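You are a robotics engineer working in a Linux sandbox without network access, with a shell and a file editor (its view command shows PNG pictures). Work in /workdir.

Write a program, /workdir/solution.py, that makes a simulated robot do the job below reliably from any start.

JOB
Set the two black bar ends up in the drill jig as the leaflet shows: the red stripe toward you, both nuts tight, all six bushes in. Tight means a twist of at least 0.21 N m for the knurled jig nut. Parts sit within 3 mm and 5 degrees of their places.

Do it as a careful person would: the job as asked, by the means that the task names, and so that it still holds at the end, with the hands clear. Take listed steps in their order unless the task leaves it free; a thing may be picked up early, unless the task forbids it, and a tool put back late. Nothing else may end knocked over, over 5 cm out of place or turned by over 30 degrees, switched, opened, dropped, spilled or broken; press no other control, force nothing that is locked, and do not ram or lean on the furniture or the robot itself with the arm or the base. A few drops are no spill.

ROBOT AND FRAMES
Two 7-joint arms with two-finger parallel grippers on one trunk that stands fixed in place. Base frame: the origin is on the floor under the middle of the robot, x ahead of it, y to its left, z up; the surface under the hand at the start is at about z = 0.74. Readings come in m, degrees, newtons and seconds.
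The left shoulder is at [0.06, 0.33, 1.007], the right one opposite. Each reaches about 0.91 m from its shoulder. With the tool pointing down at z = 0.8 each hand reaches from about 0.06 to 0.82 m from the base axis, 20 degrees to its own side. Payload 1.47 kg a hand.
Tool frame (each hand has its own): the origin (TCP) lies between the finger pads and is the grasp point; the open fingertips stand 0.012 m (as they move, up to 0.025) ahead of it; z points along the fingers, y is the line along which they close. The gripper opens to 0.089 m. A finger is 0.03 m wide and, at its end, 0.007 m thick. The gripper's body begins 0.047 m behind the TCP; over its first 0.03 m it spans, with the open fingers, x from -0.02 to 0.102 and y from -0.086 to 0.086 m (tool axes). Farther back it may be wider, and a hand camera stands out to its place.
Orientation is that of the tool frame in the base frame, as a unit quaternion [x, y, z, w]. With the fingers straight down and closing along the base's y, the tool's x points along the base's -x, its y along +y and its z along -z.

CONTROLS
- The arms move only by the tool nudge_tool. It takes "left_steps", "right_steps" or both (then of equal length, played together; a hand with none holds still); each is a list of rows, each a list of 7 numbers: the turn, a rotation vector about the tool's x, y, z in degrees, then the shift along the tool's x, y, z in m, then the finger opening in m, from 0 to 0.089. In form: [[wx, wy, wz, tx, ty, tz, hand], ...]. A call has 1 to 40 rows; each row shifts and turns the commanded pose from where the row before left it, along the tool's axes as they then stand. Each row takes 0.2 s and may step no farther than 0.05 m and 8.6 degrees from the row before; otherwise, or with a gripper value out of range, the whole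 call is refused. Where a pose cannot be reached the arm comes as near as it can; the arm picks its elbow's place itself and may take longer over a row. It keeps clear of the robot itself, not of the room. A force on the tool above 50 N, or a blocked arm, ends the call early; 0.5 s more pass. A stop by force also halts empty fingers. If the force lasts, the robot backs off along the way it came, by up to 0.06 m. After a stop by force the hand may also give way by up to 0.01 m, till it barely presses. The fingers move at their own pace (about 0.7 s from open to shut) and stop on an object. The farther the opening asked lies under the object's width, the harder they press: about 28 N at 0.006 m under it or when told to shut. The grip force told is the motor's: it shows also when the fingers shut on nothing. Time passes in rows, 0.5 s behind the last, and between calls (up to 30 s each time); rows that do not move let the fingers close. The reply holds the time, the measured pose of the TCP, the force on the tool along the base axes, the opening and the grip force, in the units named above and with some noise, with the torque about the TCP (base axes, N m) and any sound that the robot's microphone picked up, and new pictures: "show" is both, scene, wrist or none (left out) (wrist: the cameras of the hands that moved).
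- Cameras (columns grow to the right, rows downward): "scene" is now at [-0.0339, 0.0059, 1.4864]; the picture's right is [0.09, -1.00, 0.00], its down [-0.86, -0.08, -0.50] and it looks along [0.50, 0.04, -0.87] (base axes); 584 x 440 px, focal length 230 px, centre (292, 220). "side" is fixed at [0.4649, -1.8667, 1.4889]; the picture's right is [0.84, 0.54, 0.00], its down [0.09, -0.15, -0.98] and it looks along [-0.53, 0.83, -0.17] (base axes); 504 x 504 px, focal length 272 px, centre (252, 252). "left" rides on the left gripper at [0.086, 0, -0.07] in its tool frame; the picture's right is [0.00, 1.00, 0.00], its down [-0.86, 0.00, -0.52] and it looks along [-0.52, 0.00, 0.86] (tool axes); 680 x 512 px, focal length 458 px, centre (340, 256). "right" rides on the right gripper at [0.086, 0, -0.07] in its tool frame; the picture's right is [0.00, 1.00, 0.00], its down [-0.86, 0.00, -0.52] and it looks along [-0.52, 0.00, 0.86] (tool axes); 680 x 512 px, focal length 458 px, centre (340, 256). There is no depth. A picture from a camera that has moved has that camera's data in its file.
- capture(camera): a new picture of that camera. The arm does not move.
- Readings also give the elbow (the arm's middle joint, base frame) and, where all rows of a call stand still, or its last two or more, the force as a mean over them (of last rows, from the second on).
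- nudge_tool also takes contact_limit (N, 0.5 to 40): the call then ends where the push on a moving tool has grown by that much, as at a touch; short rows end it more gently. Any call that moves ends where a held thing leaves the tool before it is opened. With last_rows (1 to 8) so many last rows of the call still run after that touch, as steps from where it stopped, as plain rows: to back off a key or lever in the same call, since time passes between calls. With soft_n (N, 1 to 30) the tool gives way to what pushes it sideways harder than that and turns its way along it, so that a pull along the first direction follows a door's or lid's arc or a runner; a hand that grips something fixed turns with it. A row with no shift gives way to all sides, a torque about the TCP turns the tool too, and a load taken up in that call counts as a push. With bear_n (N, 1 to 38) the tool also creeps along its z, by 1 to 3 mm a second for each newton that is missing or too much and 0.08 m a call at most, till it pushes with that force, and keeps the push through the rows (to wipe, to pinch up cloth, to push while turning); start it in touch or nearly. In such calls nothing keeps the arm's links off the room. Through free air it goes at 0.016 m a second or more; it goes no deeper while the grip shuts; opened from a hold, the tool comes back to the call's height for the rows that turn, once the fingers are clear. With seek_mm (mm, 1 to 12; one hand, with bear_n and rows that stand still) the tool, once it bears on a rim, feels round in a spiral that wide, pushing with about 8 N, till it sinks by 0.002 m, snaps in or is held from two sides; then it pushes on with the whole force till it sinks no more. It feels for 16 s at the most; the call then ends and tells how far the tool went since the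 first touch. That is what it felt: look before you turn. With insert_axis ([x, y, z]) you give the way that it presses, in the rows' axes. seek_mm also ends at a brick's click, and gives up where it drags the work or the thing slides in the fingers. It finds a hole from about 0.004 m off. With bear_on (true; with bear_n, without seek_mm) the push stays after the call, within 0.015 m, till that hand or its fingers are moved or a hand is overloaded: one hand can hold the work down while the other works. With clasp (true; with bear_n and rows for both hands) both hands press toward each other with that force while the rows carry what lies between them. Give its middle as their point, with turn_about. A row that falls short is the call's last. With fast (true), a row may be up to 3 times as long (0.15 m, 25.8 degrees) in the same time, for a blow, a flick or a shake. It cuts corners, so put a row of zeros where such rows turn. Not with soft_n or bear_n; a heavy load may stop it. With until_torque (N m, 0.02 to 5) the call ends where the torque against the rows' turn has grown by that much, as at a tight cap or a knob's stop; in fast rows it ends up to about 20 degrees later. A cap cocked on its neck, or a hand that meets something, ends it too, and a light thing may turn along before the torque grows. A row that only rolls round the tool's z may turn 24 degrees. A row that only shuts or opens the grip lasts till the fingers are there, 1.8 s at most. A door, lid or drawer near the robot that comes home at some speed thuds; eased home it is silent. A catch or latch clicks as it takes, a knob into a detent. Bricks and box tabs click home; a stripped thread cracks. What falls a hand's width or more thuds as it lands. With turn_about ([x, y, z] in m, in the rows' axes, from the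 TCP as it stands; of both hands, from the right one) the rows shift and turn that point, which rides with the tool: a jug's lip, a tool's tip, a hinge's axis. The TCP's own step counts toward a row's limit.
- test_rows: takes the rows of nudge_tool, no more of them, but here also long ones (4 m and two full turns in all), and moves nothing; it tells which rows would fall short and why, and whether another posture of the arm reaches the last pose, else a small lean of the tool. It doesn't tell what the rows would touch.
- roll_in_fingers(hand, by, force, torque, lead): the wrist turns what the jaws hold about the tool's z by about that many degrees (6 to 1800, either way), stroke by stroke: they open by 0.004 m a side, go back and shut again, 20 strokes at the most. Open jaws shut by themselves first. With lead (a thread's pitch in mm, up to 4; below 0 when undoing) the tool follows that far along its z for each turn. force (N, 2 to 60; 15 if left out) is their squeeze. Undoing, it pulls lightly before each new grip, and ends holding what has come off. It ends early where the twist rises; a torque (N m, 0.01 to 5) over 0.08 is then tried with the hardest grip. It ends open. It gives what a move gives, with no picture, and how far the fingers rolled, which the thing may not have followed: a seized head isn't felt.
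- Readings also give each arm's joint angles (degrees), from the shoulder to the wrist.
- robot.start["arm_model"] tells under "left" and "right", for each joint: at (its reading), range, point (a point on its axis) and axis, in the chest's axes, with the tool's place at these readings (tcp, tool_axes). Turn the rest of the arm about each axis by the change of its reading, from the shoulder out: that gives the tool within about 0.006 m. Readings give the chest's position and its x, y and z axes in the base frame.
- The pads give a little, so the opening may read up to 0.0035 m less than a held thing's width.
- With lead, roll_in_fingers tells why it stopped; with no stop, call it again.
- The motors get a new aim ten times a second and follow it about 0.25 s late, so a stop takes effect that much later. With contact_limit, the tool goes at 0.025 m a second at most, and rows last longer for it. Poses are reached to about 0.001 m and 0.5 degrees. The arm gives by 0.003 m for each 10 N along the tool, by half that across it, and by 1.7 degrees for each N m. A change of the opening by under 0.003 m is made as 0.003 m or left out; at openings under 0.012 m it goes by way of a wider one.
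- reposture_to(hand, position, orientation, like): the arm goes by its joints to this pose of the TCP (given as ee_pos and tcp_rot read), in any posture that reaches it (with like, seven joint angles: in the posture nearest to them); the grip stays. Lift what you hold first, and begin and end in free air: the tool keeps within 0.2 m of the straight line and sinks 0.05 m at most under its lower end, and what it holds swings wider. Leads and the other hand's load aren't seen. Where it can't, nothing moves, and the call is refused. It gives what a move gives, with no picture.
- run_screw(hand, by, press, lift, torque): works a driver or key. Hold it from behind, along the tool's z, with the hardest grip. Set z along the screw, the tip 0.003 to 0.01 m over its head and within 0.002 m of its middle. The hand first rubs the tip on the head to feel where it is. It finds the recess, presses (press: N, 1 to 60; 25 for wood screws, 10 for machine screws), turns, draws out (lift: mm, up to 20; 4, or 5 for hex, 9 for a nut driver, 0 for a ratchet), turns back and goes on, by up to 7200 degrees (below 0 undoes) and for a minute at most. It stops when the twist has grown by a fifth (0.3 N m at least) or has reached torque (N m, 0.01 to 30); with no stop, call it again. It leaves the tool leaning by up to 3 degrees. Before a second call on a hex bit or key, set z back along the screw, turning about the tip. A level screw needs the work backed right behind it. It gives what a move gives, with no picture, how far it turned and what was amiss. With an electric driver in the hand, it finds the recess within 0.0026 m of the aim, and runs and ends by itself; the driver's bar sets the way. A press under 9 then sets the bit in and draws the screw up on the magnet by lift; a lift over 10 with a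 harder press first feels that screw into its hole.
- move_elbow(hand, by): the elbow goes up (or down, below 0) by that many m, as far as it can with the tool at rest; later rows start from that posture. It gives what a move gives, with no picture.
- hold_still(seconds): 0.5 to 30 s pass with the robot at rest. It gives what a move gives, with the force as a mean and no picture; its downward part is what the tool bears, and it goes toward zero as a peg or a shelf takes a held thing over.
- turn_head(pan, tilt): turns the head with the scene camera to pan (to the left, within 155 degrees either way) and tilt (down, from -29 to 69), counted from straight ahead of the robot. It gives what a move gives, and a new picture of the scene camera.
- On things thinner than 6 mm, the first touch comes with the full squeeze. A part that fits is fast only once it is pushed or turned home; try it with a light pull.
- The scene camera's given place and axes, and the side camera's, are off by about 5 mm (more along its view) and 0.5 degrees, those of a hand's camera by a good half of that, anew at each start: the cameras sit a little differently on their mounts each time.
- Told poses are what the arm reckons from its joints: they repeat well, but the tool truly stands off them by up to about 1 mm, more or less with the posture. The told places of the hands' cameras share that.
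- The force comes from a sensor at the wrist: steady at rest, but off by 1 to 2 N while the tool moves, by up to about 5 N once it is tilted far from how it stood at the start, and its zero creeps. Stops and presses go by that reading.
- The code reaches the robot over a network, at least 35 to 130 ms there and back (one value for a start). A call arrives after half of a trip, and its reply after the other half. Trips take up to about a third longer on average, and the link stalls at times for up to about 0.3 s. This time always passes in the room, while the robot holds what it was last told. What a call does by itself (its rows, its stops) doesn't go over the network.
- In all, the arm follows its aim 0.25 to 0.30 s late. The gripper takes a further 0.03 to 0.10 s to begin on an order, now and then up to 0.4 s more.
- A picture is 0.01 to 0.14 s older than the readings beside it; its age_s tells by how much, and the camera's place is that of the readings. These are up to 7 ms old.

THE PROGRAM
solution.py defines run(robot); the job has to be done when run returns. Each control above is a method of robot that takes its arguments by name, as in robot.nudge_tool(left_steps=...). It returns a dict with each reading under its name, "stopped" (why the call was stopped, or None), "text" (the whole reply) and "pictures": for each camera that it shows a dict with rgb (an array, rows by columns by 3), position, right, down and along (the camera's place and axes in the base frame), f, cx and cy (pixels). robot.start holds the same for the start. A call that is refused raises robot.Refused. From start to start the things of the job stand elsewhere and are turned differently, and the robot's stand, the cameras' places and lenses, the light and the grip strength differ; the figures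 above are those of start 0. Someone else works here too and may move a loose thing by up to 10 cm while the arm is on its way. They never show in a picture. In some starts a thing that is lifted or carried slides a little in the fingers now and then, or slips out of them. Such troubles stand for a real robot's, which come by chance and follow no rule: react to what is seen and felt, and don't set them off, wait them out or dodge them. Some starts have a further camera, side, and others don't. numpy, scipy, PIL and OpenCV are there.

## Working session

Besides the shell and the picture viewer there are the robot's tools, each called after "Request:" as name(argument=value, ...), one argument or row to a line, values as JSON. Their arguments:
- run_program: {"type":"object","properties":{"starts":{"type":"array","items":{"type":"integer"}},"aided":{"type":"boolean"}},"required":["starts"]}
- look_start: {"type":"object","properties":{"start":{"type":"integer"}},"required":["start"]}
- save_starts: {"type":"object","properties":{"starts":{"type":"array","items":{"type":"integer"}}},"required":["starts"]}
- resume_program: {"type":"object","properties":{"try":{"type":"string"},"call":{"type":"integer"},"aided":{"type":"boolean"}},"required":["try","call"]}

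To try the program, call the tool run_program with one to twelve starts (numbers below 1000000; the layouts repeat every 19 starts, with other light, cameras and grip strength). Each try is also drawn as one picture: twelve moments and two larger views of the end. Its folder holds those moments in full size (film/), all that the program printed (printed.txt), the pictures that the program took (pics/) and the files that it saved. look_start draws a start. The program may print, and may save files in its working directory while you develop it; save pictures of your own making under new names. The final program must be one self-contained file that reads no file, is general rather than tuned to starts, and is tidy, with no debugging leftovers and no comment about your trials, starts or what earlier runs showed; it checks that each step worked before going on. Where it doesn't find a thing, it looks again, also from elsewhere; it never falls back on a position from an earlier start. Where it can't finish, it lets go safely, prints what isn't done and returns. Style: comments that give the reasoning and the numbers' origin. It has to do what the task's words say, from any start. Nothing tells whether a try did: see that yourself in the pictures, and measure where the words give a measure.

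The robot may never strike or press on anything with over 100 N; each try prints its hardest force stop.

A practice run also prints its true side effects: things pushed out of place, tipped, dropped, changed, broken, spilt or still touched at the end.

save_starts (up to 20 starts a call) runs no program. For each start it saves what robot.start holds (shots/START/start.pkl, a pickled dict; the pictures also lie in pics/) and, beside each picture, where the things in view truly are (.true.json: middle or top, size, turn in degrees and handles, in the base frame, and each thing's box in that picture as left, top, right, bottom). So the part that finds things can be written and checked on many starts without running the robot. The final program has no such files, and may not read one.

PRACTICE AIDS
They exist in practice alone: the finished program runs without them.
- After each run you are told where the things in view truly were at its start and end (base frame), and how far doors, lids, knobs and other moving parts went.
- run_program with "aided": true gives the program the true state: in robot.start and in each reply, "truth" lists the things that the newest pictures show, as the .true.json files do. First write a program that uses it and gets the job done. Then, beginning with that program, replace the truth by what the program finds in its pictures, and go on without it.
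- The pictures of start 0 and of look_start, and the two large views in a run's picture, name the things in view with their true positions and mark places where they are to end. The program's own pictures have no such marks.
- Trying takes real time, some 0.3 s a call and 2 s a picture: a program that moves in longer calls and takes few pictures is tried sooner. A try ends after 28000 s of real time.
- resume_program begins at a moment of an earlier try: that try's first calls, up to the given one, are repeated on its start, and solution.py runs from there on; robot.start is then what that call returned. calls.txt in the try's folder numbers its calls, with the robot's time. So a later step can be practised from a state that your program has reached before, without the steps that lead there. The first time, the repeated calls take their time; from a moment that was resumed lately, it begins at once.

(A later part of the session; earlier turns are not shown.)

```bash
cd /workdir && ls && wc -l src/*.py solution.py && cat build.py && cat src/p0_head.py src/p1_arm.py
```

```text
base.py
build.py
cal003.pkl
d_collect.py
d_log.py
d_servo.py
dev.py
e_drop.py
e_peck.py
e_slip.py
e_yaw.py
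ed.py
final_v6.py
geo.py
kin.py
lib.py
m_arm.py
m_grip.py
m_jig.py
m_parts.py
mont.py
o1.txt
o2.txt
pics
runs
shots
solution.py
src
src_v1
src_v2
src_v3
src_v4
src_v5
src_v6
st
start0
t1.py
t10.py
t11.py
t12.py
t13.py
t14.py
t15.py
t16.py
t17.py
t18.py
t19.py
t2.py
t20.py
t21.py
t22.py
t23.py
t24.py
t25.py
t26.py
t3.py
t4.py
t5.py
t6.py
t7.py
t8.py
t9.py
t_arm.py
t_col.py
t_find.py
t_lay.py
t_room.py
t_stats.py
v
    91 src/p0_head.py
    96 src/p1_arm.py
   251 src/p2_shapes.py
   134 src/p3_view.py
   160 src/p4_fit.py
   223 src/p5_rig.py
   255 src/p6_parts.py
   261 src/p7_bench.py
   325 src/p8_job.py
  1806 solution.py
  3602 total
import sys,glob,base64
args=[a for a in sys.argv[1:] if ':' not in a]
parts=sorted(glob.glob('/workdir/src/p*.py'))+args
text='\n\n'.join(open(p).read().strip('\n')+'\n' for p in parts)
for a in sys.argv[1:]:
    if ':' in a:    # RUN:CALL embeds the saved state for resume_program
        d,c=a.split(':'); f=glob.glob(f'/workdir/runs/{d}*/state_{c}.z')[0]
        text+=f'\n_CALL={c}\n_STATE={base64.b64encode(open(f,"rb").read())!r}\n'
open('/workdir/solution.py','w').write(text)
"""Sets two black bar ends up in the drill jig, in the order of the leaflet.

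Everything is found with the two hand cameras: colour gives a part's rough
place, and its edges, fitted to a model of its shape, give the exact one.
Lengths are in metres and poses are 4 x 4 matrices in the base frame.  The
parts' and the gripper's sizes were measured in close pictures of them.
"""
from contextlib import suppress
from dataclasses import dataclass
from functools import cache, cached_property
from itertools import product

import cv2
import numpy as np
from scipy.spatial import ConvexHull, cKDTree
from scipy.spatial.transform import Rotation

MM = 0.001
BENCH = 0.74                # height of the bench top
HANDS = ("left", "right")
UP = np.array([0.0, 0.0, 1.0])


class Trouble(Exception):
    """A step didn't work; the text says what was seen or felt."""


class Lost(Trouble):
    """A part has got away, and may lie anyhow."""


class OutOfReach(Trouble):
    """An arm can't get to a pose, and hasn't tried to."""


# --------------------------------------------------------------------- poses

def pose(x=0.0, y=0.0, z=0.0, yaw=0.0, pitch=0.0, roll=0.0):
    """A shift, and turns in degrees about z, then the new y, then the new x."""
    out = np.eye(4)
    out[:3, :3] = Rotation.from_euler("ZYX", [yaw, pitch, roll], degrees=True).as_matrix()
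    out[:3, 3] = x, y, z
    return out


def tool_pose(x, y, z, yaw=0.0, lean=0.0):
    """Fingers down, the camera facing along yaw; lean lowers the camera's look."""
    return pose(x, y, z, yaw, lean) @ np.diag([-1.0, 1.0, -1.0, 1.0])


def shifted(frame, shift):
    out = frame.copy()
    out[:3, 3] += shift
    return out


def at_height(frame, z):
    return shifted(frame, UP * (z - frame[2, 3]))


def apply(frame, points):
    return points @ frame[:3, :3].T + frame[:3, 3]


def inverse(frame):
    return np.linalg.inv(frame)


def yaw_of(frame):
    return np.degrees(np.arctan2(frame[1, 0], frame[0, 0]))


def upright(frame):
    return frame[2, 2] > 0.9


def lowest(shape, frame):
    return apply(frame, shape.corners)[:, 2].min()


def turn_between(first, second):
    """The turn from one pose to another, in degrees about the first one's axes."""
    return Rotation.from_matrix(first[:3, :3].T @ second[:3, :3]).as_rotvec(degrees=True)


def distance(first, second):
    return np.linalg.norm(first[:3, 3] - second[:3, 3])


def unit(vectors):
    return vectors / np.maximum(np.linalg.norm(vectors, axis=-1, keepdims=True), 1e-12)
# ---------------------------------------------------------------------- arms

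def tip_length(opening):
    """How far the fingertips stand ahead of the TCP: they swing on 55 mm links."""
    return np.sqrt(0.055 ** 2 - (opening / 2 - 0.009) ** 2) - 0.030


def hand_balls(opening):
    """Balls (x, y, z, radius in the tool frame) that enclose the hand."""
    half, tip = opening / 2, tip_length(opening)
    balls = [(-0.042, 0, -0.100, 0.028), (0.088, 0, -0.075, 0.024)]     # back box, camera
    for side in (1, -1):
        balls += [(0, side * (half + 0.004), tip - 0.014, 0.017),       # finger
                  (0, side * (half + 0.026), tip - 0.068, 0.025),       # knuckle
                  (0, side * 0.022, -0.075, 0.036), (0, side * 0.012, -0.125, 0.043)]
    return np.array(balls)


class Arm:
    """One arm's kinematics, for many postures at a time (angles in radians)."""

    # The third joint's angle sets where the elbow is; these are the ones tried.
    SWIVELS = np.radians([0, 20, -20, 40, -40, 60, -60, 80, -80])

    def __init__(self, start, hand):
        model = start["arm_model"][hand]
        chest, origin = np.array(start["chest axes"]).T, np.array(start["chest position"])
        self.zero = np.radians(model["at"])
        self.limits = np.radians(model["range"])
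        self.points = np.array(model["point"]) @ chest.T + origin
        self.axes = unit(np.array(model["axis"]) @ chest.T)
        self.shoulder = self.points[1]
        self.tool = np.eye(4)
        self.tool[:3, :3] = Rotation.from_matrix(chest @ np.array(model["tool_axes"]).T).as_matrix()
        self.tool[:3, 3] = chest @ model["tcp"] + origin

    def forward(self, angles):
        """The tool's poses, and a point on and the direction of each joint's axis."""
        frames = np.tile(np.eye(4), (len(angles), 1, 1))
        points, axes = [], []
        for joint, (point, axis) in enumerate(zip(self.points, self.axes)):
            points.append(frames[:, :3, :3] @ point + frames[:, :3, 3])
            axes.append(frames[:, :3, :3] @ axis)
            cross = np.cross(np.eye(3), axis)
            by = (angles[:, joint] - self.zero[joint])[:, None, None]
            step = np.tile(np.eye(4), (len(angles), 1, 1))
            step[:, :3, :3] += np.sin(by) * cross + (1 - np.cos(by)) * (cross @ cross)
            step[:, :3, 3] = point - step[:, :3, :3] @ point
            frames = frames @ step
        return frames @ self.tool, np.stack(points, 1), np.stack(axes, 1)

    def postures(self, goals):
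        """Angles [goal, swivel, joint] that reach the goals, and which of them do."""
        shape = (len(goals), len(self.SWIVELS))
        goals = np.repeat(np.array(goals), shape[1], axis=0)
        away = goals[:, :2, 3] - self.shoulder[:2]
        angles = np.tile(np.radians([0.0, 15, 0, 100, 0, 65, 0]), (len(goals), 1))
        angles[:, 2] = np.tile(self.SWIVELS, shape[0])
        angles[:, 0] = self.axes[0, 2] * np.arctan2(away[:, 1], away[:, 0]) - angles[:, 2]
        for count in range(30):
            tools, points, axes = self.forward(angles)
            turn = Rotation.from_matrix(goals[:, :3, :3] @ tools[:, :3, :3].transpose(0, 2, 1))
            miss = np.hstack([goals[:, :3, 3] - tools[:, :3, 3], 0.3 * turn.as_rotvec()])
            if count == 0:              # the wrist alone takes up the yaw
                angles[:, 6] = (turn.as_rotvec() * axes[:, 6]).sum(1)
                continue
            moves = np.concatenate([np.cross(axes, tools[:, None, :3, 3] - points), 0.3 * axes], 2)
            moves[:, 2] = 0
            square = moves.transpose(0, 2, 1) @ moves + 1e-4 * np.eye(6)
            step = (moves @ np.linalg.solve(square, miss[..., None]))[..., 0]
            angles += step * np.minimum(1, 0.4 / (np.abs(step).max(1, keepdims=True) + 1e-12))
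        angles = (angles + np.pi) % (2 * np.pi) - np.pi
        # Stay 3 degrees off the stops, so that fine moves remain possible, and
        # keep the elbow bent: near the stretched arm (under 30 degrees) it is clumsy.
        spare = np.minimum(angles - self.limits[:, 0], self.limits[:, 1] - angles).min(1)
        good = (np.abs(miss).max(1) < 2e-4) & (spare > np.radians(3)) & (angles[:, 3] > np.radians(30))
        return angles.reshape(*shape, 7), good.reshape(shape)

    def balls(self, angles, carried):
        """Centres [posture, ball, 3] and radii of the arm and of balls on the tool."""
        tools, points, axes = self.forward(angles)
        shoulder, upper, elbow, wrist, flange = (points[:, i] for i in (1, 2, 3, 4, 6))
        along = axes[:, 4] * np.sign(((wrist - elbow) * axes[:, 4]).sum(1))[:, None]
        corner = wrist - 0.3425 * along             # where the forearm's axis begins
        head = flange - 0.097 * tools[:, :3, 2]     # the top of the last joint
        # The links bulge out sideways at the joints, each to one side of the arm.
        links = [(shoulder, 0.09), (0.7 * shoulder + 0.3 * upper + 0.06 * axes[:, 1], 0.065),
                 (0.3 * shoulder + 0.7 * upper, 0.06), (elbow - 0.03 * axes[:, 3], 0.06),
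                 (elbow + 0.07 * axes[:, 3], 0.06), (corner + 0.06 * axes[:, 3], 0.06),
                 (corner + 0.09 * along, 0.065), (corner + 0.18 * along, 0.055),
                 (wrist - 0.07 * along - 0.055 * axes[:, 5], 0.055),
                 (wrist - 0.06 * axes[:, 5], 0.055), (wrist + 0.012 * axes[:, 5], 0.052),
                 (head + 0.008 * axes[:, 5], 0.052), (flange - 0.03 * tools[:, :3, 2], 0.046)]
        on_tool = carried[:, :3] @ tools[:, :3, :3].transpose(0, 2, 1) + tools[:, None, :3, 3]
        centres = np.concatenate([np.stack([c for c, _ in links], 1), on_tool], 1)
        return centres, np.concatenate([[r for _, r in links], carried[:, 3]])
```

```bash
cd /workdir && cat src/p8_job.py
```

```text
# ------------------------------------------------------------------- the job

# Where a part is tried in turn: mm toward the shoulder, mm to the side, and degrees about its axis.
TRIES = [(0, 0, 0), (0, 0, 0), (0.7, 0, 0), (0, 0.7, 0), (0, -0.7, 0), (-0.8, 0, 0), (1.2, 1, 0), (1.2, -1, 0)]
BUSH_TRIES = [(0, 0, turn) for turn in (0, 30, -30, 0, 15, -15)]
LEEWAY = 2.6 * MM       # a part that is home is seen up to 1.8 mm higher


class Job(Bench):
    def work(self):
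        while self.todo:
            self.carry_out(self.todo[0])
            del self.todo[0]

    def carry_out(self, step):
        """Does a step.  Whatever goes wrong, it frees the hand, looks over the bench and tries again."""
        for attempt in range(10):
            try:
                if attempt:
                    self.free_hand()
                if attempt or self.vacant is None:
                    self.survey(attempt)
                if step.kind is BAR:
                    self.clear_the_way()
                return self.tighten(step) if step.tighten else self.bring(step)
            except Trouble as trouble:
                print(f"Trying to {step}: {trouble}.")
                if isinstance(trouble, Lost) or attempt and not self.missing(step.kind):
                    self.fallen.add(step.kind)
        raise Trouble(f"there is no way to {step}")

    def bring(self, step):
        # One that is stuck in its seat comes first.  Of two loose ones, the one
        # that lies farther left goes to the left side, which is done first.
        base = self.plate if step.kind in BUSHES else self.jig
        part = max((part for part in self.parts if part.kind is step.kind),
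                   key=lambda part: (part.base is base, part.frame[1, 3]), default=None)
        if part is None:
            raise Trouble("none is to be seen")
        seat = shifted(step.seat, UP * part.kind.stop * MM)
        for _ in range(5):              # one that is upside down takes up to four moves to stand up
            choice = self.plan(part, part.frame, base.frame @ seat)
            if choice:
                break
            if not (self.move_aside(part, base.frame @ seat) or any(map(self.move_aside, self.neighbours(part)))):
                break
        if choice is None:
            raise Trouble(f"no hand can take the {part}")
        self.take(part, *choice)
        try:
            self.insert(base, seat)
        except Lost:                    # if it slipped out over its seat, it may have fallen into it
            if np.linalg.norm((part.frame - base.frame @ seat)[:2, 3]) > 5 * MM:
                raise
            part.pass_to(base)
            part.place = pose(*seat[:3, 3], yaw_of(part.place))
        self.withdraw(choice[1])
        self.confirm(part, (base.frame @ step.seat)[2, 3], part.kind.stop * MM)
        self.parts.remove(part)
        self.seated.append(part)

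    def tighten(self, step):
        """Runs a nut down its thread (M8, 1.25 mm a turn) to 0.3 N m, which is well over the 0.21 asked for."""
        nut = min((part for part in self.seated if part.kind is NUT),
                  key=lambda part: distance(part.frame, self.jig.frame @ step.seat))
        choice = self.plan(nut, nut.frame, nut.frame)
        if choice is None:
            raise Trouble("no hand can reach it")
        self.reach_for(nut, *choice)
        hand, stopped = self.hand, None
        for _ in range(6):              # a call lasts a minute, or about three turns; it takes six
            stopped = hand.call("roll_in_fingers", hand=hand.name, by=1800, force=20, torque=0.3, lead=1.25)["stopped"]
            hand.aim = hand.tool
            if stopped:
                break
        self.withdraw(choice[1])
        self.confirm(nut, (self.jig.frame @ step.seat)[2, 3], 0)
        if "rose to the torque" not in (stopped or ""):
            raise Trouble(f"it doesn't take the torque ({stopped})")

    def confirm(self, part, z, allowed):
        """Sees that a part is at most so much above its home at the height z; else notes where it is."""
        home = at_height(part.frame, z)
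        starts = [shifted(home, UP * up * MM) for up in range(0, 13, 3)]
        for _ in range(2):              # from close by, and then from higher up
            share = refit(part, starts, [self.hand.look()], (0.6, 0.6, 1.5, 1.5, 1.5, 1), self.known, reach=8)
            self.rise()
            if share > 0.5:
                break
        if share <= 0.5:
            part.frame = home
            self.lose(part)
            raise Lost(f"the {part} isn't to be seen in its place")
        proud = part.frame[2, 3] - z
        if proud > allowed + LEEWAY:
            part.askew = 3
            raise Trouble(f"the {part} stands {proud / MM:.0f} mm too high")
        part.frame, part.askew = shifted(home, UP * proud * (proud > LEEWAY)), 0

    def lose(self, part):
        """The next survey is to look for a part anew."""
        if part in self.parts:
            part.pass_to(None)

    # Making room

    def clear_the_way(self):
        """Moves the parts out that the bar ends, which overhang the jig, would hem in."""
        ghosts = [Part(BAR, self.jig.frame @ step.seat) for step in STEPS if step.kind is BAR]
        points = cKDTree(np.vstack([ghost.skin[:, :2] for ghost in ghosts]))
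        for part in [part for part in self.parts if part.base is None and part.kind is not BAR]:
            gap = points.query(part.skin[:, :2])[0].min()
            if gap < 0.07:
                self.parts += ghosts
                hemmed_in = gap < 0.015 or not self.holds(part, part.frame, part.frame)
                del self.parts[-2:]
                if hemmed_in:
                    self.move_aside(part)

    def neighbours(self, part):
        """The loose parts that lie so near to one that they may keep the fingers from it."""
        points = cKDTree(part.skin)
        return [other for other in self.parts
                if other is not part and other.base is None and points.query(other.skin)[0].min() < 0.03]

    def move_aside(self, part, target=None):
        """Stands a part up at a free place from where it can be taken to its target; tells if it has moved it.

        If that can't be done in one go, it is laid on its side where it can be stood up.
        One that is upside down gains by any move.  The target is over the jig, unless one is given.
        """
        if target is None:
            target = at_height(self.jig.frame, OVER_ALL)

        def leads_on(spot):
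            if upright(spot):
                return self.plan(part, spot, target)
            return any(leads_on(stood) for stood, _ in self.placings(part, spot, part.kind.rests[0]))

        for rest in part.kind.rests:
            for spot, choice in self.placings(part, part.frame, rest):
                if part.frame[2, 2] < -0.5 and not upright(spot) or leads_on(spot):
                    self.take(part, *choice)
                    self.put_down(spot)
                    if spot[2, 2] < -0.5:
                        raise Lost(f"the {part} was set down where it may topple")
                    return True
        return False

    # Taking

    def reach_for(self, part, hand, grip, frame):
        """Brings a hand's open fingers round a part, which is taken to be in the like pose frame."""
        part.frame = frame
        self.change_to(hand)
        tool = part.frame @ grip.tool
        hand.set_fingers(grip.wide)
        hand.travel(*stations(tool))
        # Look from 90 mm up, and again with the fingertips 8 mm over it.
        up = way_out(tool)
        over = part.skin[:, 2].max() + 8 * MM - lowest(finger_shape(grip.wide), tool)
        views = []
        for height, slack, reach in ((0.09, 4, 14), (over, 1, 6)):
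            if hand.feel(shifted(part.frame @ grip.tool, up * height), 5 * MM, 6):
                raise Trouble(f"the fingers met something over the {part}")
            views.append(hand.look())
            part.fit(views, slack, slack, self.known, reach=reach)
            # Unless something hides it, it has to show in the newest picture: someone may have moved it.
            # The share of its edges met is over 0.4 if it is there, and 0.1 to 0.3 if not.
            if (self.in_sight(part, views[-1])
                    and fit(part, views[-1:], (0.3, 0.3, 0.3, 0, 0, 0), self.known, reach=2) < 0.3):
                self.lose(part)
                raise Trouble(f"the {part} isn't where it was")
        tool = part.frame @ grip.tool
        hand.move(shifted(tool, up * over))
        hand.feel(tool, 3 * MM, 6)
        if hand.tool[2, 3] > tool[2, 3] + 2 * MM:
            raise Trouble(f"the fingers met something beside the {part}")

    def take(self, part, hand, grip, frame):
        self.reach_for(part, hand, grip, frame)
        if grip is FLUSH:
            hand.feel(shifted(hand.aim, UP * -2.5 * MM), 1 * MM, 2)
        width = hand.set_fingers(grip.shut)
        if not grip.fits(width):
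            raise Trouble(f"the fingers shut to {width / MM:.1f} mm on the {part}")
        hand.part, hand.grip = part, grip
        part.pass_to(hand)
        part.place = shifted(part.place, (0, -(part.place @ grip.tool)[1, 3], 0))    # the pads have centred it
        hand.move(shifted(hand.aim, UP * 18 * MM), 4 * MM)
        self.rise()

    def rise(self):
        if self.hand.aim[2, 3] < CARRY - MM:
            self.hand.move(at_height(self.hand.aim, CARRY))

    # Setting down

    def carry(self, frame, height):
        """Brings the held part so many mm over a place.

        Gives the like pose that the hand holds it for, and whether it met something on its way down.
        """
        hand, part = self.hand, self.hand.part
        cost, frame = self.best_turn(hand, part, frame, hand.grip)
        if not np.isfinite(cost):
            raise OutOfReach(f"the hand can't bring the {part} there")
        tool = frame @ inverse(part.place)
        above = shifted(tool, UP * height * MM)
        if distance(hand.aim, above) > 5 * MM or np.linalg.norm(turn_between(hand.aim, above)) > 5:
            self.rise()
            hand.travel(*stations(tool))
        return frame, hand.feel(above, 5 * MM, 6)

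    def see_hold(self, view):
        """A part may have slid down between the pads, or swung about the line between them; tells if it is found."""
        hand, part = self.hand, self.hand.part
        pads, before = hand.tool @ hand.grip.pinch, part.frame
        starts = [shifted(pads @ pose(pitch=pitch) @ inverse(pads) @ before, UP * -slid * MM)
                  for pitch in (0, 6, -6, 12, -12) for slid in (0, 3, 6, -3)]
        found = refit(part, starts, [view], (0.5, 0.3, 1.2, 0.5, 2, 0.7), self.known, pivot=pads, reach=8) > 0.45
        if not found:
            part.frame = before
        return found

    def insert(self, base, seat):
        """Puts the held part into its seat; if it sticks, draws it out and tries anew."""
        hand, part = self.hand, self.hand.part
        height = part.kind.depth + 10
        for inward, aside, turn in BUSH_TRIES if part.kind in BUSHES else TRIES:
            with suppress(OutOfReach):
                frame, touched = self.carry(base.frame @ seat @ pose(yaw=turn), height)
                place, view = inverse(base.frame) @ frame, hand.look()
                if touched or not self.see_hold(view):
                    raise Trouble(f"the {part} isn't in the fingers as it was, or something is in its way")
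                self.see_base(base, view)
                # A push makes the arm give way outward, so it starts 0.3 mm toward the shoulder.
                toward = unit((hand.arm.shoulder - frame[:3, 3]) * (1, 1, 0))
                shift = (0.3 + inward) * toward + aside * np.cross(UP, toward)
                tool = shifted(base.frame @ place @ inverse(part.place), shift * MM)
                if self.push_home(tool):
                    hand.let_go(base)
                    part.place = place
                    return
                hand.move(shifted(hand.aim, UP * 8 * MM), 2 * MM)
                hand.move(shifted(tool, UP * height * MM), 4 * MM)
        raise Trouble(f"the {part} doesn't go in")

    def see_base(self, base, view):
        """The tool stands off its told pose by up to 1 mm, by posture: so the seat is found in this very one."""
        hand, above = self.hand, self.hand.aim
        if hand.part.kind is PLATE:     # it hides the jig, which has to be seen from beside it
            hand.move(shifted(above, base.frame[:3, :3] @ (-0.08, 0, 0.02)))
            view = hand.look()
        share = fit(base, [view], (1, 1, 0.5, 0, 0, 0.3), self.known)
        if hand.aim is not above:
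            hand.move(above)
        if share < 0.45:
            raise Trouble(f"the place for the {hand.part} doesn't look as it should")

    def push_home(self, tool):
        """Lowers the held part from just over its seat; tells whether the tool got down to its pose."""
        hand, kind = self.hand, self.hand.part.kind
        force = 8 if kind is NUT else 12

        def short():
            return (hand.tool[2, 3] - tool[2, 3]) / MM

        hand.settle(shifted(tool, UP * (kind.depth + 2.5) * MM))
        # Aimed 5 mm into the seat, the arm pushes with about 8 N if the part stays on the rim.
        hand.feel(shifted(tool, UP * (kind.depth - 5) * MM), 1.5 * MM, force)
        if short() > kind.depth - 3 and kind not in BUSHES:
            # On a chamfer, giving way to the side (0.2 mm for each N) lets it slide in.
            tool = shifted(tool, np.clip(0.2 * hand.read("force") * (1, 1, 0), -1, 1) * MM)
            hand.feel(shifted(tool, UP * (kind.depth - 6) * MM), 1 * MM, force)
        if short() > kind.depth - 3:
            return False
        if short() < 7 or not hand.feel(shifted(tool, UP * 4 * MM), 3 * MM, force):
            hand.feel(shifted(tool, UP * -4 * MM), 1.5 * MM, force)
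        return short() < 2.5

    def put_down(self, spot):
        """Sets the held part down at a free spot on the bench."""
        hand, part, grip = self.hand, self.hand.part, self.hand.grip
        frame, touched = self.carry(spot, 20)
        if not touched:
            if self.see_hold(hand.look()):
                hand.move(shifted(frame @ inverse(part.place), UP * 5 * MM), 4 * MM)
            hand.feel(at_height(hand.aim, (frame @ inverse(part.place))[2, 3] - 8 * MM), 1 * MM, 2.5)
        hand.let_go(None)
        part.frame, part.askew = frame, 0
        self.withdraw(grip)
        self.rise()

    def withdraw(self, grip):
        self.hand.set_fingers(grip.wide)
        self.hand.move(shifted(self.hand.aim, way_out(self.hand.aim) * 25 * MM), 5 * MM)

    def free_hand(self):
        """Sets down what the hand holds, and lifts the hand clear."""
        hand, part = self.hand, self.hand.part
        if part:
            self.rise()
            for rest in part.kind.rests:
                for spot in self.free_spots(part, rest):
                    if hand.part and np.isfinite(self.best_turn(hand, part, spot, hand.grip)[0]):
                        with suppress(OutOfReach):
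                            self.put_down(spot)
        if hand.part:                   # with no free spot in reach, it goes on what lies below
            hand.feel(at_height(hand.aim, BENCH), 4 * MM, 4)
            hand.let_go(None)
        hand.set_fingers(max(hand.opening, hand.read("width") + 7 * MM))
        self.rise()


def run(robot):
    job = Job(robot)
    try:
        job.work()
    except Trouble as trouble:
        print(f"Giving up, since {trouble}.  Not done: {'; '.join(map(str, job.todo))}.")
        with suppress(Trouble):
            job.free_hand()
    with suppress(Trouble):
        job.hand.park()
```

```bash
cd /workdir && cat src/p7_bench.py src/p6_parts.py
```

```text
# --------------------------------------------------------- knowing the bench

class Bench:
    """The two hands, and all that they have found on the bench."""

    def __init__(self, robot):
        readings = dict(robot.start)
        self.left, self.right = self.hands = [Hand(robot, name, readings) for name in HANDS]
        self.start_views = [hand.view(robot.start) for hand in self.hands]
        self.room = Room(self.start_views)
        for hand, other in zip(self.hands, self.hands[::-1]):
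            hand.room, hand.other = self.room, other
        self.hand = self.left           # the one at work; the other is parked
        self.jig = self.block = None
        self.jig_by = {}                # where each arm reckons the jig to be
        self.todo = list(STEPS)
        self.parts = []                 # those that are still to go in
        self.seated = []
        self.fallen = set()             # the kinds of part of which one may lie anyhow
        self.strays = np.zeros((0, 3))
        self.vacant = None              # the area in which nothing else stood at first

    @property
    def known(self):
        return [thing for thing in (self.jig, self.block, *self.parts, *self.seated) if thing]

    @property
    def plate(self):
        """The bridge plate, once it is on the jig."""
        return next((part for part in self.seated if part.kind is PLATE), None)

    def survey(self, attempt):
        """Looks over the bench and finds what is on it."""
        self.change_to(self.left)
        views = self.overview(attempt)
        if self.left not in self.jig_by:
            self.room.survey(views + self.start_views)
            stances = [pose(z=JIG_TOP, yaw=yaw) for yaw in range(-20, 21, 2)]
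            self.jig = Thing(JIG, self.locate("jig", JIG, "green", stances, views, []))
            self.calibrate()
            self.room.survey(views + self.start_views)      # now to 2 mm instead of 8
        self.room.blank_leaflets(views)
        self.parts = [part for part in self.parts if part.base not in (None, self.block)]
        # Colours alone can't tell a part in its place in the block from one that has fallen across it.
        self.find_block(views, self.fallen if attempt % 2 == 0 else ())
        for kind in (PLATE, BAR, SLEEVE, SADDLE, NUT, *IN_BLOCK):
            for _ in range(self.missing(kind) * (kind not in self.fallen)):
                found = matches(kind, views, self.known, [(BENCH, self.room.area)], kind.rests[:1])
                self.parts += [part for score, part in found[:1] if score > 0.3]
        if self.vacant is not None:     # what is still missing has fallen, or has been knocked over
            for kind in dict.fromkeys(step.kind for step in self.todo):
                self.find_fallen(kind, views)
        self.strays = strays(views, self.known, self.room.area)
        if self.vacant is None:
            taken = cKDTree(self.strays[:, :2]).query(MAP[..., :2], distance_upper_bound=3 * MM)[0] < 1
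            self.vacant = self.room.area & ~grow(grow(taken, 6), -6)

    def overview(self, attempt):
        """Four pictures from 0.4 m up, two looking left and two right, show the whole work.

        What they have missed may show from farther ahead or farther back.
        """
        self.left.set_fingers(OPEN)
        spots = ((self.room.wall - 0.2, 90), (0.08, 90), (-0.05, -90), (0.2, -90))
        rows = (0.47, *((), (), (0.6,), (0.33,))[attempt % 4])
        return self.views_from([tool_pose(x, y, 1.08, yaw, lean=10) for x in rows for y, yaw in spots])

    def views_from(self, tools):
        """Pictures from those of some poses that the hand can get to."""
        views = []
        for tool in tools:
            with suppress(OutOfReach):
                self.hand.travel(tool)
                views.append(self.hand.look())
        return views

    def locate(self, name, shape, colour, stances, views, known):
        frames = search(shape, colour, stances, views, known, self.room.area)
        if not frames:
            raise Trouble(f"the {name} isn't to be seen")
        return frames[0]

    def change_to(self, hand):
        if hand.other.at_work:
            hand.other.park()
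        self.hand = hand
        if hand in self.jig_by:
            self.jig.frame = self.jig_by[hand]
        elif self.jig_by:
            self.calibrate()

    def calibrate(self):
        """Learns how a camera sits on its hand, from four pictures of the jig with only the wrist turned."""
        hand = self.hand
        away = self.jig.frame[:2, 3] - hand.arm.shoulder[:2]
        spot = hand.arm.shoulder[:2] + unit(away) * min(np.linalg.norm(away), 0.64)
        yaw = np.degrees(np.arctan2(away[1], away[0]))      # there the wrist would be at its stop
        views = self.views_from([tool_pose(*spot, 0.94, yaw + turn) for turn in (45, 135, 225, 315)])
        rough = self.jig.frame
        # The search widens, since a mount that is 8 mm off makes 30 px.
        # A true fit meets about 0.9 of the edges, a false one half of them.
        for reach in (14, 28, 42, 56) if len(views) > 2 else ():
            if fit(self.jig, views, (10, 10, 0, 0, 0, 2), self.known, reach=reach, calibrate=True) > 0.7:
                self.jig_by[hand] = self.jig.frame
                return
            self.jig.frame, hand.camera.mount = rough, np.eye(4)
        raise Trouble(f"the {hand.name} camera doesn't show the jig as it should be")

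    def find_block(self, views, but):
        """Finds the parts block, and what stands in it but for some kinds of part."""
        stances = [pose(z=BLOCK_TOP, yaw=yaw) for yaw in range(-20, 21)]
        block = self.block = Thing(BLOCK, self.locate("parts block", BLOCK, "beech", stances, views, [self.jig]))
        parts = [Part(kind, block.frame @ pose(0, side * y * MM, z * MM), block)
                 for kind, (y, z) in IN_BLOCK.items() for side in (1, -1)]
        fit(block, views, (3, 0, 0.5, 0, 0, 2), self.known + parts, reach=10)
        # The washers hide its ends, so the colours of what stands in it tell its place lengthwise.
        shifts = np.arange(-40, 41)
        frames = [block.frame @ pose(y=y * MM) for y in shifts]
        scores = np.array([colour_met(part, [frame @ part.place for frame in frames], views) for part in parts])
        best = np.argmax(scores.sum(0) - 0.01 * np.abs(shifts))
        block.frame = frames[best]
        for index in np.argsort(-scores[:, best]):
            # A full place scores 0.7 or more, an empty one 0.
            if scores[index, best] > 0.35 and self.missing(parts[index].kind) and parts[index].kind not in but:
                self.parts.append(parts[index])

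    def find_fallen(self, kind, views):
        """Finds the missing parts of a kind, however they lie: roughly in the overview, then from close by."""
        if self.missing(kind) == 0:
            return
        plates = [part for part in self.parts + self.seated if part.kind is PLATE]
        grounds = [(BENCH, self.vacant)]
        # It may lie on the block, on the plate, on the jig, or on what stands up to 35 mm high in the jig.
        for thing, top in [(self.block, 0), *product(plates, [12]), *product([self.jig], (0, 18, 35))]:
            area = thing.outside(MAP.reshape(-1, 3) + UP * thing.frame[2, 3]).reshape(MAP.shape[:2]) < 3 * MM
            grounds.append((thing.frame[2, 3] + top * MM, area))
        for view, plate in product(views, plates):
            view.look_past(plate)
        spots = []
        for _, rough in matches(kind, views, self.known, grounds, kind.rests):
            spot = rough.skin.mean(0) * (1, 1, 0)
            if len(spots) == 5 or self.missing(kind) == 0:
                break
            if not self.vacant[np.linalg.norm(MAP - spot, axis=2) < 2 * CELL].any() or any(
                    np.linalg.norm(spot - other) < 0.025 for other in spots):
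                continue
            spots.append(spot)
            close = self.close_views(spot, 0.92 if kind in (BAR, PLATE) else 0.88) or views
            for view, plate in product(close, plates):
                view.look_past(plate)
            near = [(z, area & (np.linalg.norm(MAP - spot, axis=2) < 0.1)) for z, area in grounds]
            starts = [part.frame for _, part in matches(kind, close, self.known, near, kind.rests)]
            score, part = puzzle_out(kind, [rough.frame, *starts], close, self.known)
            if score > 0.35:
                self.parts.append(part)

    def close_views(self, spot, height):
        """Pictures of a spot from several sides, by whichever hand gets there."""
        for hand in self.hands:
            self.change_to(hand)
            hand.set_fingers(OPEN)
            views = self.views_from([shifted(tool_pose(0, 0, height, yaw), spot) for yaw in (45, 135, 225, 315)])
            if len(views) > 1:
                self.room.blank_leaflets(views)
                return views
        return []

    def missing(self, kind):
        wanted = sum(step.kind is kind and not step.tighten for step in self.todo)
        return wanted - sum(part.kind is kind for part in self.parts)

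    def in_sight(self, part, view):
        """Whether a picture should show enough of a part's edges to judge by, and strays hide few of them."""
        points = visible_edges(view, part, self.known)[0]
        sights = np.linspace(points, view.eye, 60)
        hidden = cKDTree(self.strays).query(sights, distance_upper_bound=3 * MM)[0].min(0) < 1
        return len(points) > 30 and hidden.mean() < 0.4

    # Choosing how to take hold

    def obstacles(self, part, around, reach=0.33):
        """Points on everything but a part, as far round a place as the hand reaches."""
        points = np.vstack([self.strays] + [thing.skin for thing in self.known if thing is not part])
        return points[np.linalg.norm(points[:, :2] - around[:2, 3], axis=1) < reach]

    def best_turn(self, hand, part, frame, grip):
        """Of the like poses of a part at a place, the one in which a grip suits a hand best; and the cost."""
        points, shape = self.obstacles(part, frame), hand_shape(grip.wide)

        def gap(tool):                  # the least one on the way down
            back, gaps = inverse(tool), [0.02]
            for height in (0, 0.012, 0.025, 0.045, 0.07):
                if gaps[-1] > 0:
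                    gaps.append(shape.gap(apply(back, points - way_out(tool) * height)))
            return min(gaps)

        frames = [frame @ turn for turn in part.kind.turns if grip.suits(frame @ turn)]
        gaps = np.array([gap(turned @ grip.tool) for turned in frames])
        frames, gaps = np.array(frames)[gaps > 0.5 * MM], gaps[gaps > 0.5 * MM]
        if len(frames) == 0:
            return np.inf, None
        tools = frames @ grip.tool
        angles, costs = hand.rate([station for tool in tools for station in stations(tool)], grip.wide)
        costs = costs.reshape(len(tools), 3, -1).max(1) + 0.1 * np.abs(angles[::3, :, 6] - hand.angles[6])
        slant = 5 * np.abs(tools[:, 2, 1]) + 4 * (1 + tools[:, 2, 2])
        costs = costs.min(1) + 6 * np.exp(-gaps / (3 * MM)) + slant
        return costs.min(), frames[costs.argmin()]

    def holds(self, part, source, target, aside=False):
        """The ways to take a part that may do for a target too, the best first: cost, hand, grip and like pose."""
        kind, holds = part.kind, []
        for grip in kind.grips if upright(source) and upright(target) else kind.fallen_grips:
            if (aside or grip.cost < ASIDE) and all(any(grip.suits(frame @ turn) for turn in kind.turns)
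                                                    for frame in (source, target)):
                for hand in self.hands:
                    cost, frame = self.best_turn(hand, part, source, grip)
                    # A change of hands takes time, and the right one has farther to reach.
                    cost += grip.cost + 3 * (hand is not self.hand) + (hand is self.right)
                    if np.isfinite(cost):
                        holds.append((cost, hand, grip, frame))
        return sorted(holds, key=lambda hold: hold[0])

    def choose(self, part, holds, target):
        """The hand, grip and like pose of the hold that is best with a target, or None."""
        best = (np.inf, None)
        for cost, hand, grip, frame in holds:
            if cost < best[0]:
                cost += self.best_turn(hand, part, target, grip)[0]
            if cost < best[0]:
                best = cost, (hand, grip, frame)
        return best[1]

    def plan(self, part, source, target, aside=False):
        return self.choose(part, self.holds(part, source, target, aside), target)

    def free_spots(self, part, rest):
        """Forty poses for a part on the bench: the roomiest, and of those the nearest to the jig, first."""
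        ghosts = [apply(self.jig.frame @ step.seat, BAR.shape.skin) for step in STEPS if step.kind is BAR]
        taken = cKDTree(np.vstack([self.obstacles(part, self.jig.frame, 1), *ghosts,
                                   MAP[grow(self.room.area, 16) & ~grow(self.room.area, 15)]])[:, :2])
        cells = MAP[::10, ::10][self.room.area[::10, ::10]]
        spots = []
        for stance in part.kind.stances(rest, BENCH, 45):
            outline = apply(stance, part.shape.skin[::len(part.shape.skin) // 60])
            room = taken.query((cells[:, None] + outline)[..., :2])[0].min(1)
            costs = 0.1 * np.linalg.norm(cells[:, :2] - self.jig.frame[:2, 3], axis=1) - np.minimum(room, 0.05)
            costs[room < 0.01] = np.inf
            while np.isfinite(costs.min()):
                cell = cells[costs.argmin()]
                spots.append((costs.min(), shifted(stance, cell)))
                costs[np.linalg.norm(cells - cell, axis=1) < 0.05] = np.inf
        return [frame for _, frame in sorted(spots, key=lambda spot: spot[0])[:40]]

    def placings(self, part, source, rest):
        """The free spots that a part can be brought to, to rest in some way; each with the choice of hold."""
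        spots = self.free_spots(part, rest)
        holds = self.holds(part, source, spots[0], aside=True) if spots else []
        for spot in spots:
            choice = self.choose(part, holds, spot)
            if choice:
                yield spot, choice
# ----------------------------------------------------------------- the parts

@dataclass
class Grip:
    """A way to hold a part."""
    width: float            # between the pads
    tool: np.ndarray        # the tool, in the part's frame
    pinch: np.ndarray       # the middle of the contact, in the tool's frame
    cost: float

    @property
    def wide(self):
        """The opening on the way there and back: 3.5 mm to spare on either side."""
        return self.width + 7 * MM

    @property
    def shut(self):
        """The opening that gives the full squeeze."""
        return self.width - 7 * MM

    def fits(self, opening):
        """Whether the part is between the pads, which give by up to 3.5 mm."""
        return -4.5 * MM < opening - self.width < 1.5 * MM

    def suits(self, frame):
        """Whether the hand is off the bench, leans under 70 degrees and closes within 52 of level."""
        tool = frame @ self.tool
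        return tool[2, 2] < -0.34 and abs(tool[2, 1]) < 0.79 and lowest(hand_shape(self.wide), tool) > BENCH + 0.3 * MM


def way_out(tool):
    """The steepest way that keeps a part in the middle between open fingers, as the shift for each m of rise."""
    up = UP - tool[:3, 1] * tool[2, 1]
    return up / up[2]


def stations(tool):
    """The poses on the way down to a grip: at the height for carrying, at 90 mm over it, and there."""
    return [at_height(tool, CARRY), shifted(tool, way_out(tool) * 0.09), tool]


ASIDE = 5               # the cost of a grip that serves only to set a part down elsewhere
ROUND = 15              # a round part is tried from every 15 degrees


def pinch(width, z, yaw=0, x=0, y=0, pitch=0, roll=0, lean=0, off=0, depth=5, cost=0):
    """A grip on a point of a part, which lies depth behind the fingertips and off from their middle (mm).

    yaw, pitch and roll turn the line along which the fingers close; lean turns the hand about that line.
    """
    contact = pose(off * MM, 0, tip_length(width * MM) - depth * MM)
    line = pose(x * MM, y * MM, z * MM, yaw, pitch, roll)
    return Grip(width * MM, line @ tool_pose(0, 0, 0, lean=lean) @ inverse(contact), contact, cost)


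def leant(width, z, offs=(2, 5, 8, 11), cost=ASIDE, **line):
    """Taken with the hand leant one way and set down with it leant the other, a part is turned over.

    The nearer to a corner of the pads it is held, the farther the hand can lean over the bench.
    """
    return [pinch(width, z, lean=lean, off=side * off, depth=4, cost=cost + off / 4, **line)
            for lean in range(5, 360, 10) for off in offs for side in (1, -1)]


def end_to_end(length):
    """This takes a round part that has rolled up against something."""
    return [pinch(length, length / 2, roll=90, off=off, depth=3, cost=ASIDE + 2) for off in (0, 11, -11)]


@dataclass(eq=False)
class Kind:
    name: str
    shape: Shape
    colour: str
    repeats: int                # it is the same after every so many degrees about its z
    grips: list
    depth: float                # mm from where it enters its seat to where it is let go,
    stop: float = 0.0           # and from there to where it is home
    rests: tuple = ((0, 0),)    # pitch and roll when it stands as it should, and when it has fallen over
    tumbles: list = ()          # the grips for when it has

    @cached_property
    def turns(self):
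        return [pose(yaw=yaw) for yaw in range(0, 360, self.repeats)]

    @cached_property
    def fallen_grips(self):
        """Those of the tumbles in which the hand touches the part with its pads alone."""
        return [grip for grip in self.tumbles
                if hand_shape(grip.width + 2 * MM).gap(apply(inverse(grip.tool), self.shape.skin)) > 0]

    def stances(self, rest, z, step):
        """Its poses in one of its ways to rest at the height z, with the yaw in steps."""
        tilt = pose(pitch=rest[0], roll=rest[1])
        span = self.repeats if upright(tilt) else 360
        return [pose(z=z - lowest(self.shape, tilt), yaw=yaw) @ tilt for yaw in range(0, span, step)]


def bush(name, radius, bore, colour):
    """A bush looks round, but its pin goes into the plate only within 15 degrees of every quarter turn.

    The pads hold it 8 mm off their middle, which keeps them clear of its neighbour.
    """
    return Kind(name, bush_shape(radius, bore), colour, 90,
                [pinch(2 * radius, 18, yaw, off=-8) for yaw in range(0, 90, 15)], 11,
                rests=((0, 0), (90, 0), (180, 0)),
                tumbles=leant(2 * radius, 18) + leant(2 * radius - 4, 4, (8, 11)) + end_to_end(22))


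# On its side a spigot rests on its collar and its post's end.
SPIGOT = Kind("spigot", spigot_shape(), "metal", ROUND, [pinch(22, 35)], 16,
              rests=((0, 0), (101.3, 0), (180, 0)), tumbles=leant(22, 40) + leant(30, 21, (2, 8)) + end_to_end(48))
# In its pocket a saddle can be held only by its ends: beside it stands a stud.
SADDLE = Kind("saddle", saddle_shape(), "metal", 180, [pinch(30, 16, 90), pinch(44, 21, cost=ASIDE)], 8,
              rests=((0, 0), (90, 0), (0, 90), (180, 0)), tumbles=leant(44, 17) + leant(44, 11) + leant(30, 10, yaw=90))
# Held by the ring, a bar end is put on the spigot most exactly.  From its side it is rolled up by its bent end.
# From its back it can be rolled only by 40 degrees, from where it topples onto its side.
BAR = Kind("bar end", bar_shape(), "black", 360,
           [grip for yaw in (0, 180) for grip in (pinch(32.6, 11, yaw), pinch(22, 10, yaw, x=60, cost=ASIDE))], 22,
           rests=((1.3, 0), (3.6, 85.7), (3.6, -85.7), (-8, 140), (-10, 180)),
           tumbles=[pinch(22, 12.5, yaw, x=x, roll=roll, cost=ASIDE + abs(x - 60) / 20)
                    for x, yaw, roll in product((35, 60, 80), (0, 180), range(0, 360, 30))]
           + [pinch(22, 33, x=122, pitch=-40.5, roll=roll, lean=lean, off=off, cost=ASIDE)
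              for roll, lean, off in product((90, -90), range(0, 360, 30), (8, -8))])
SLEEVE = Kind("sleeve", ring_shape(0, 35, 10, 5), "red", ROUND, [pinch(20, 27)], STUD_TOP,
              rests=((0, 0), (90, 0)), tumbles=leant(20, 25) + end_to_end(35))
PLATE = Kind("bridge plate", plate_shape(), "metal", 360,
             [pinch(56, 8, yaw, y=y, cost=abs(y) / 10) for y in range(-30, 31, 10) for yaw in (90, -90)], STUD_TOP - 35)
# A washer is so thin that the fingertips reach 4 mm past it where they can; it then slides down the last
# of its stud by itself.  Where it lies flat, they go down till they touch what it lies on.
FLUSH = pinch(23, 6.5, cost=4)
WASHER = Kind("washer", ring_shape(0, 5, 11.5, 5), "metal", ROUND, [pinch(23, 1), FLUSH], STUD_TOP - 54, stop=7,
              rests=((0, 0), (90, 0)), tumbles=leant(23, 2.5, cost=0))
# A nut slides down its stud to where the thread begins.
NUT = Kind("nut", nut_shape(), "black", ROUND, [pinch(29.5, 11)], STUD_TOP - 60, stop=8,
           rests=((0, 0), (49, 0), (90, 0), (180, 0)), tumbles=leant(29.5, 13) + leant(29.5, 10.5) + end_to_end(17))
BUSHES = SMALL, MIDDLE, LARGE = (bush("small bush", 6, 2.7, "metal"), bush("middle bush", 7, 3.7, "black"),
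                                 bush("large bush", 8, 4.7, "brass"))

# What stands in the parts block: how far from its middle, either way, and how high over its top (mm).
IN_BLOCK = {SPIGOT: (150, -15), WASHER: (205, 9), SMALL: (100, -10), MIDDLE: (60, -10), LARGE: (20, -10)}


@dataclass(eq=False)
class Step:
    """Putting a part in its seat (in the jig's frame, or for a bush in the plate's), or tightening it there."""
    kind: Kind
    seat: np.ndarray
    tighten: bool = False

    def __str__(self):
        side = {-1: "right ", 0: "", 1: "left "}[np.sign(self.seat[1, 3])]
        return f"{'tighten' if self.tighten else 'put in'} the {side}{self.kind.name}"


def pair(kind, x, y, z, yaw=0):
    return [Step(kind, pose(x * MM, side * y * MM, z * MM, yaw)) for side in (1, -1)]


# In the leaflet's order (mm).  The first nut is gone over again, in case the second one has eased it.
# The small bushes lie farthest from the stripe; all fit 45 degrees off the way they stand in the block.
NUTS = pair(NUT, POCKET_X, STUD_Y, 52)
STEPS = [*pair(SPIGOT, HOLE_X, LANE_Y, -16), *pair(SADDLE, POCKET_X, LANE_Y, -8), *pair(BAR, HOLE_X, LANE_Y, 10.3),
         *pair(SLEEVE, POCKET_X, STUD_Y, 0), Step(PLATE, pose(POCKET_X * MM, 0, 35 * MM)),
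         *pair(WASHER, POCKET_X, STUD_Y, 47), *NUTS, *[Step(NUT, NUTS[i].seat, tighten=True) for i in (0, 1, 0)],
         *pair(SMALL, 18, LANE_Y, 1, 45), *pair(MIDDLE, 0, LANE_Y, 1, 45), *pair(LARGE, -18, LANE_Y, 1, 45)]


class Part(Thing):
    def __init__(self, kind, frame, base=None, askew=0):
        super().__init__(kind.shape, frame, base)
        self.kind = kind
        self.askew = askew          # by how many degrees it may be tilted otherwise than is thought

    def __str__(self):
        return self.kind.name

    def fit(self, views, across, yaw, known, **options):
        """Fits it where it rests, from so many mm and degrees off; gives the share of its edges met."""
        slack = (across, across, 0.5 + self.askew / 3, self.askew, self.askew, yaw)
        return fit(self, views, slack, known, pivot=pose(*self.frame[:3, 3]), **options)


def likeness(part, share, views, known):
    """The share of edges met times the agreement in colour.

    It is 0.4 to 1 for a true part, and 0.25 at most for what only resembles one.
    """
    return share * agreement(part, part.kind.colour, views, known)


def matches(kind, views, known, grounds, rests):
    """What might be a kind of part among the things not known yet, each with its likeness; the best first.

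    grounds are heights, each with an area of the map.
    """
    found = []
    for (z, area), rest in product(grounds, rests):
        for frame in search(kind.shape, kind.colour, kind.stances(rest, z, 4), views, known, area)[:4]:
            part = Part(kind, frame)
            if kind is PLATE:           # only the stripe tells its front from its back
                part.frame = max((frame, frame @ pose(yaw=180)),
                                 key=lambda turned: agreement(Thing(STRIPE, turned), "red", views, []))
            found.append((likeness(part, part.fit(views, 3, 4, known), views, known), part))
    return sorted(found, key=lambda match: -match[0])


def puzzle_out(kind, starts, views, known):
    """The likeness and the part in its best pose, if it may lean on things at any angle.

    It is fitted freely from each start, and then from ever smaller shifts and turns of the best poses so far.
    """
    middle, size = pose(*kind.shape.skin.mean(0)), np.ptp(kind.shape.corners, axis=0).max()
    random = np.random.default_rng(0)

    def match(frame):
        part = Part(kind, frame, askew=1)
        share = fit(part, views, (4, 4, 4, 12, 12, 12), known, pivot=frame @ middle, reach=12)
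        return likeness(part, share, views, known), part

    found = [match(frame) for frame in starts]
    for spread in np.linspace(1, 0.2, 80):
        found.sort(key=lambda match: -match[0])
        jolt = twist(spread * random.normal(size=6) * np.repeat([5 * MM, 25 * MM / size], 3))
        found.append(match(found[random.integers(min(4, len(found)))][1].frame @ middle @ jolt @ inverse(middle)))
    score, part = max(found, key=lambda match: match[0])
    if kind in (SLEEVE, WASHER) and part.frame[2, 2] < 0:       # their ends are alike
        part.frame = part.frame @ pose(z=kind.shape.corners[:, 2].max(), pitch=180)
    if kind.repeats <= 90:      # how a round part is turned about its axis doesn't show, so its y is taken as level
        part.frame = part.frame @ pose(yaw=np.degrees(np.arctan2(part.frame[2, 1], part.frame[2, 0])))
    part.frame = shifted(part.frame, UP * max(BENCH - lowest(part.shape, part.frame), 0))
    return score, part


def colour_met(part, frames, views):
    """For each of some poses of a part, how much of its colour the pictures show at its top."""
    core = part.shape.skin[part.shape.skin[:, 2] > part.shape.corners[:, 2].max() - 8 * MM] * (0.8, 0.8, 1)
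    scores = np.zeros(len(frames))
    for view in views:
        pixels = view.project(np.array([apply(frame, core) for frame in frames]))[0].astype(np.float32)
        mask = view.mask(part.kind.colour).astype(np.float32)
        scores += cv2.remap(mask, pixels[..., 0], pixels[..., 1], cv2.INTER_LINEAR).mean(1)
    return scores


def strays(views, known, area):
    """Points in whatever else stands on the bench (nothing there is over 75 mm tall)."""
    plain = [view.mask("bench") & ~view.mask("beech") for view in views]
    other = [grow(grow(view.clear & ~bench & ~view.covered(known, 4), -3), 3) for view, bench in zip(views, plain)]
    points, standing = [], area
    for z in BENCH + np.arange(2, 76, 4) * MM:
        standing = standing & np.any([view.on_map(mask, z) > 0.5 for view, mask in zip(views, other)], axis=0)
        standing &= np.all([view.on_map(grow(grow(mask, -4), 4), z) < 0.5 for view, mask in zip(views, plain)], axis=0)
        points.append(MAP[standing] + UP * z)
    return np.vstack(points)
```

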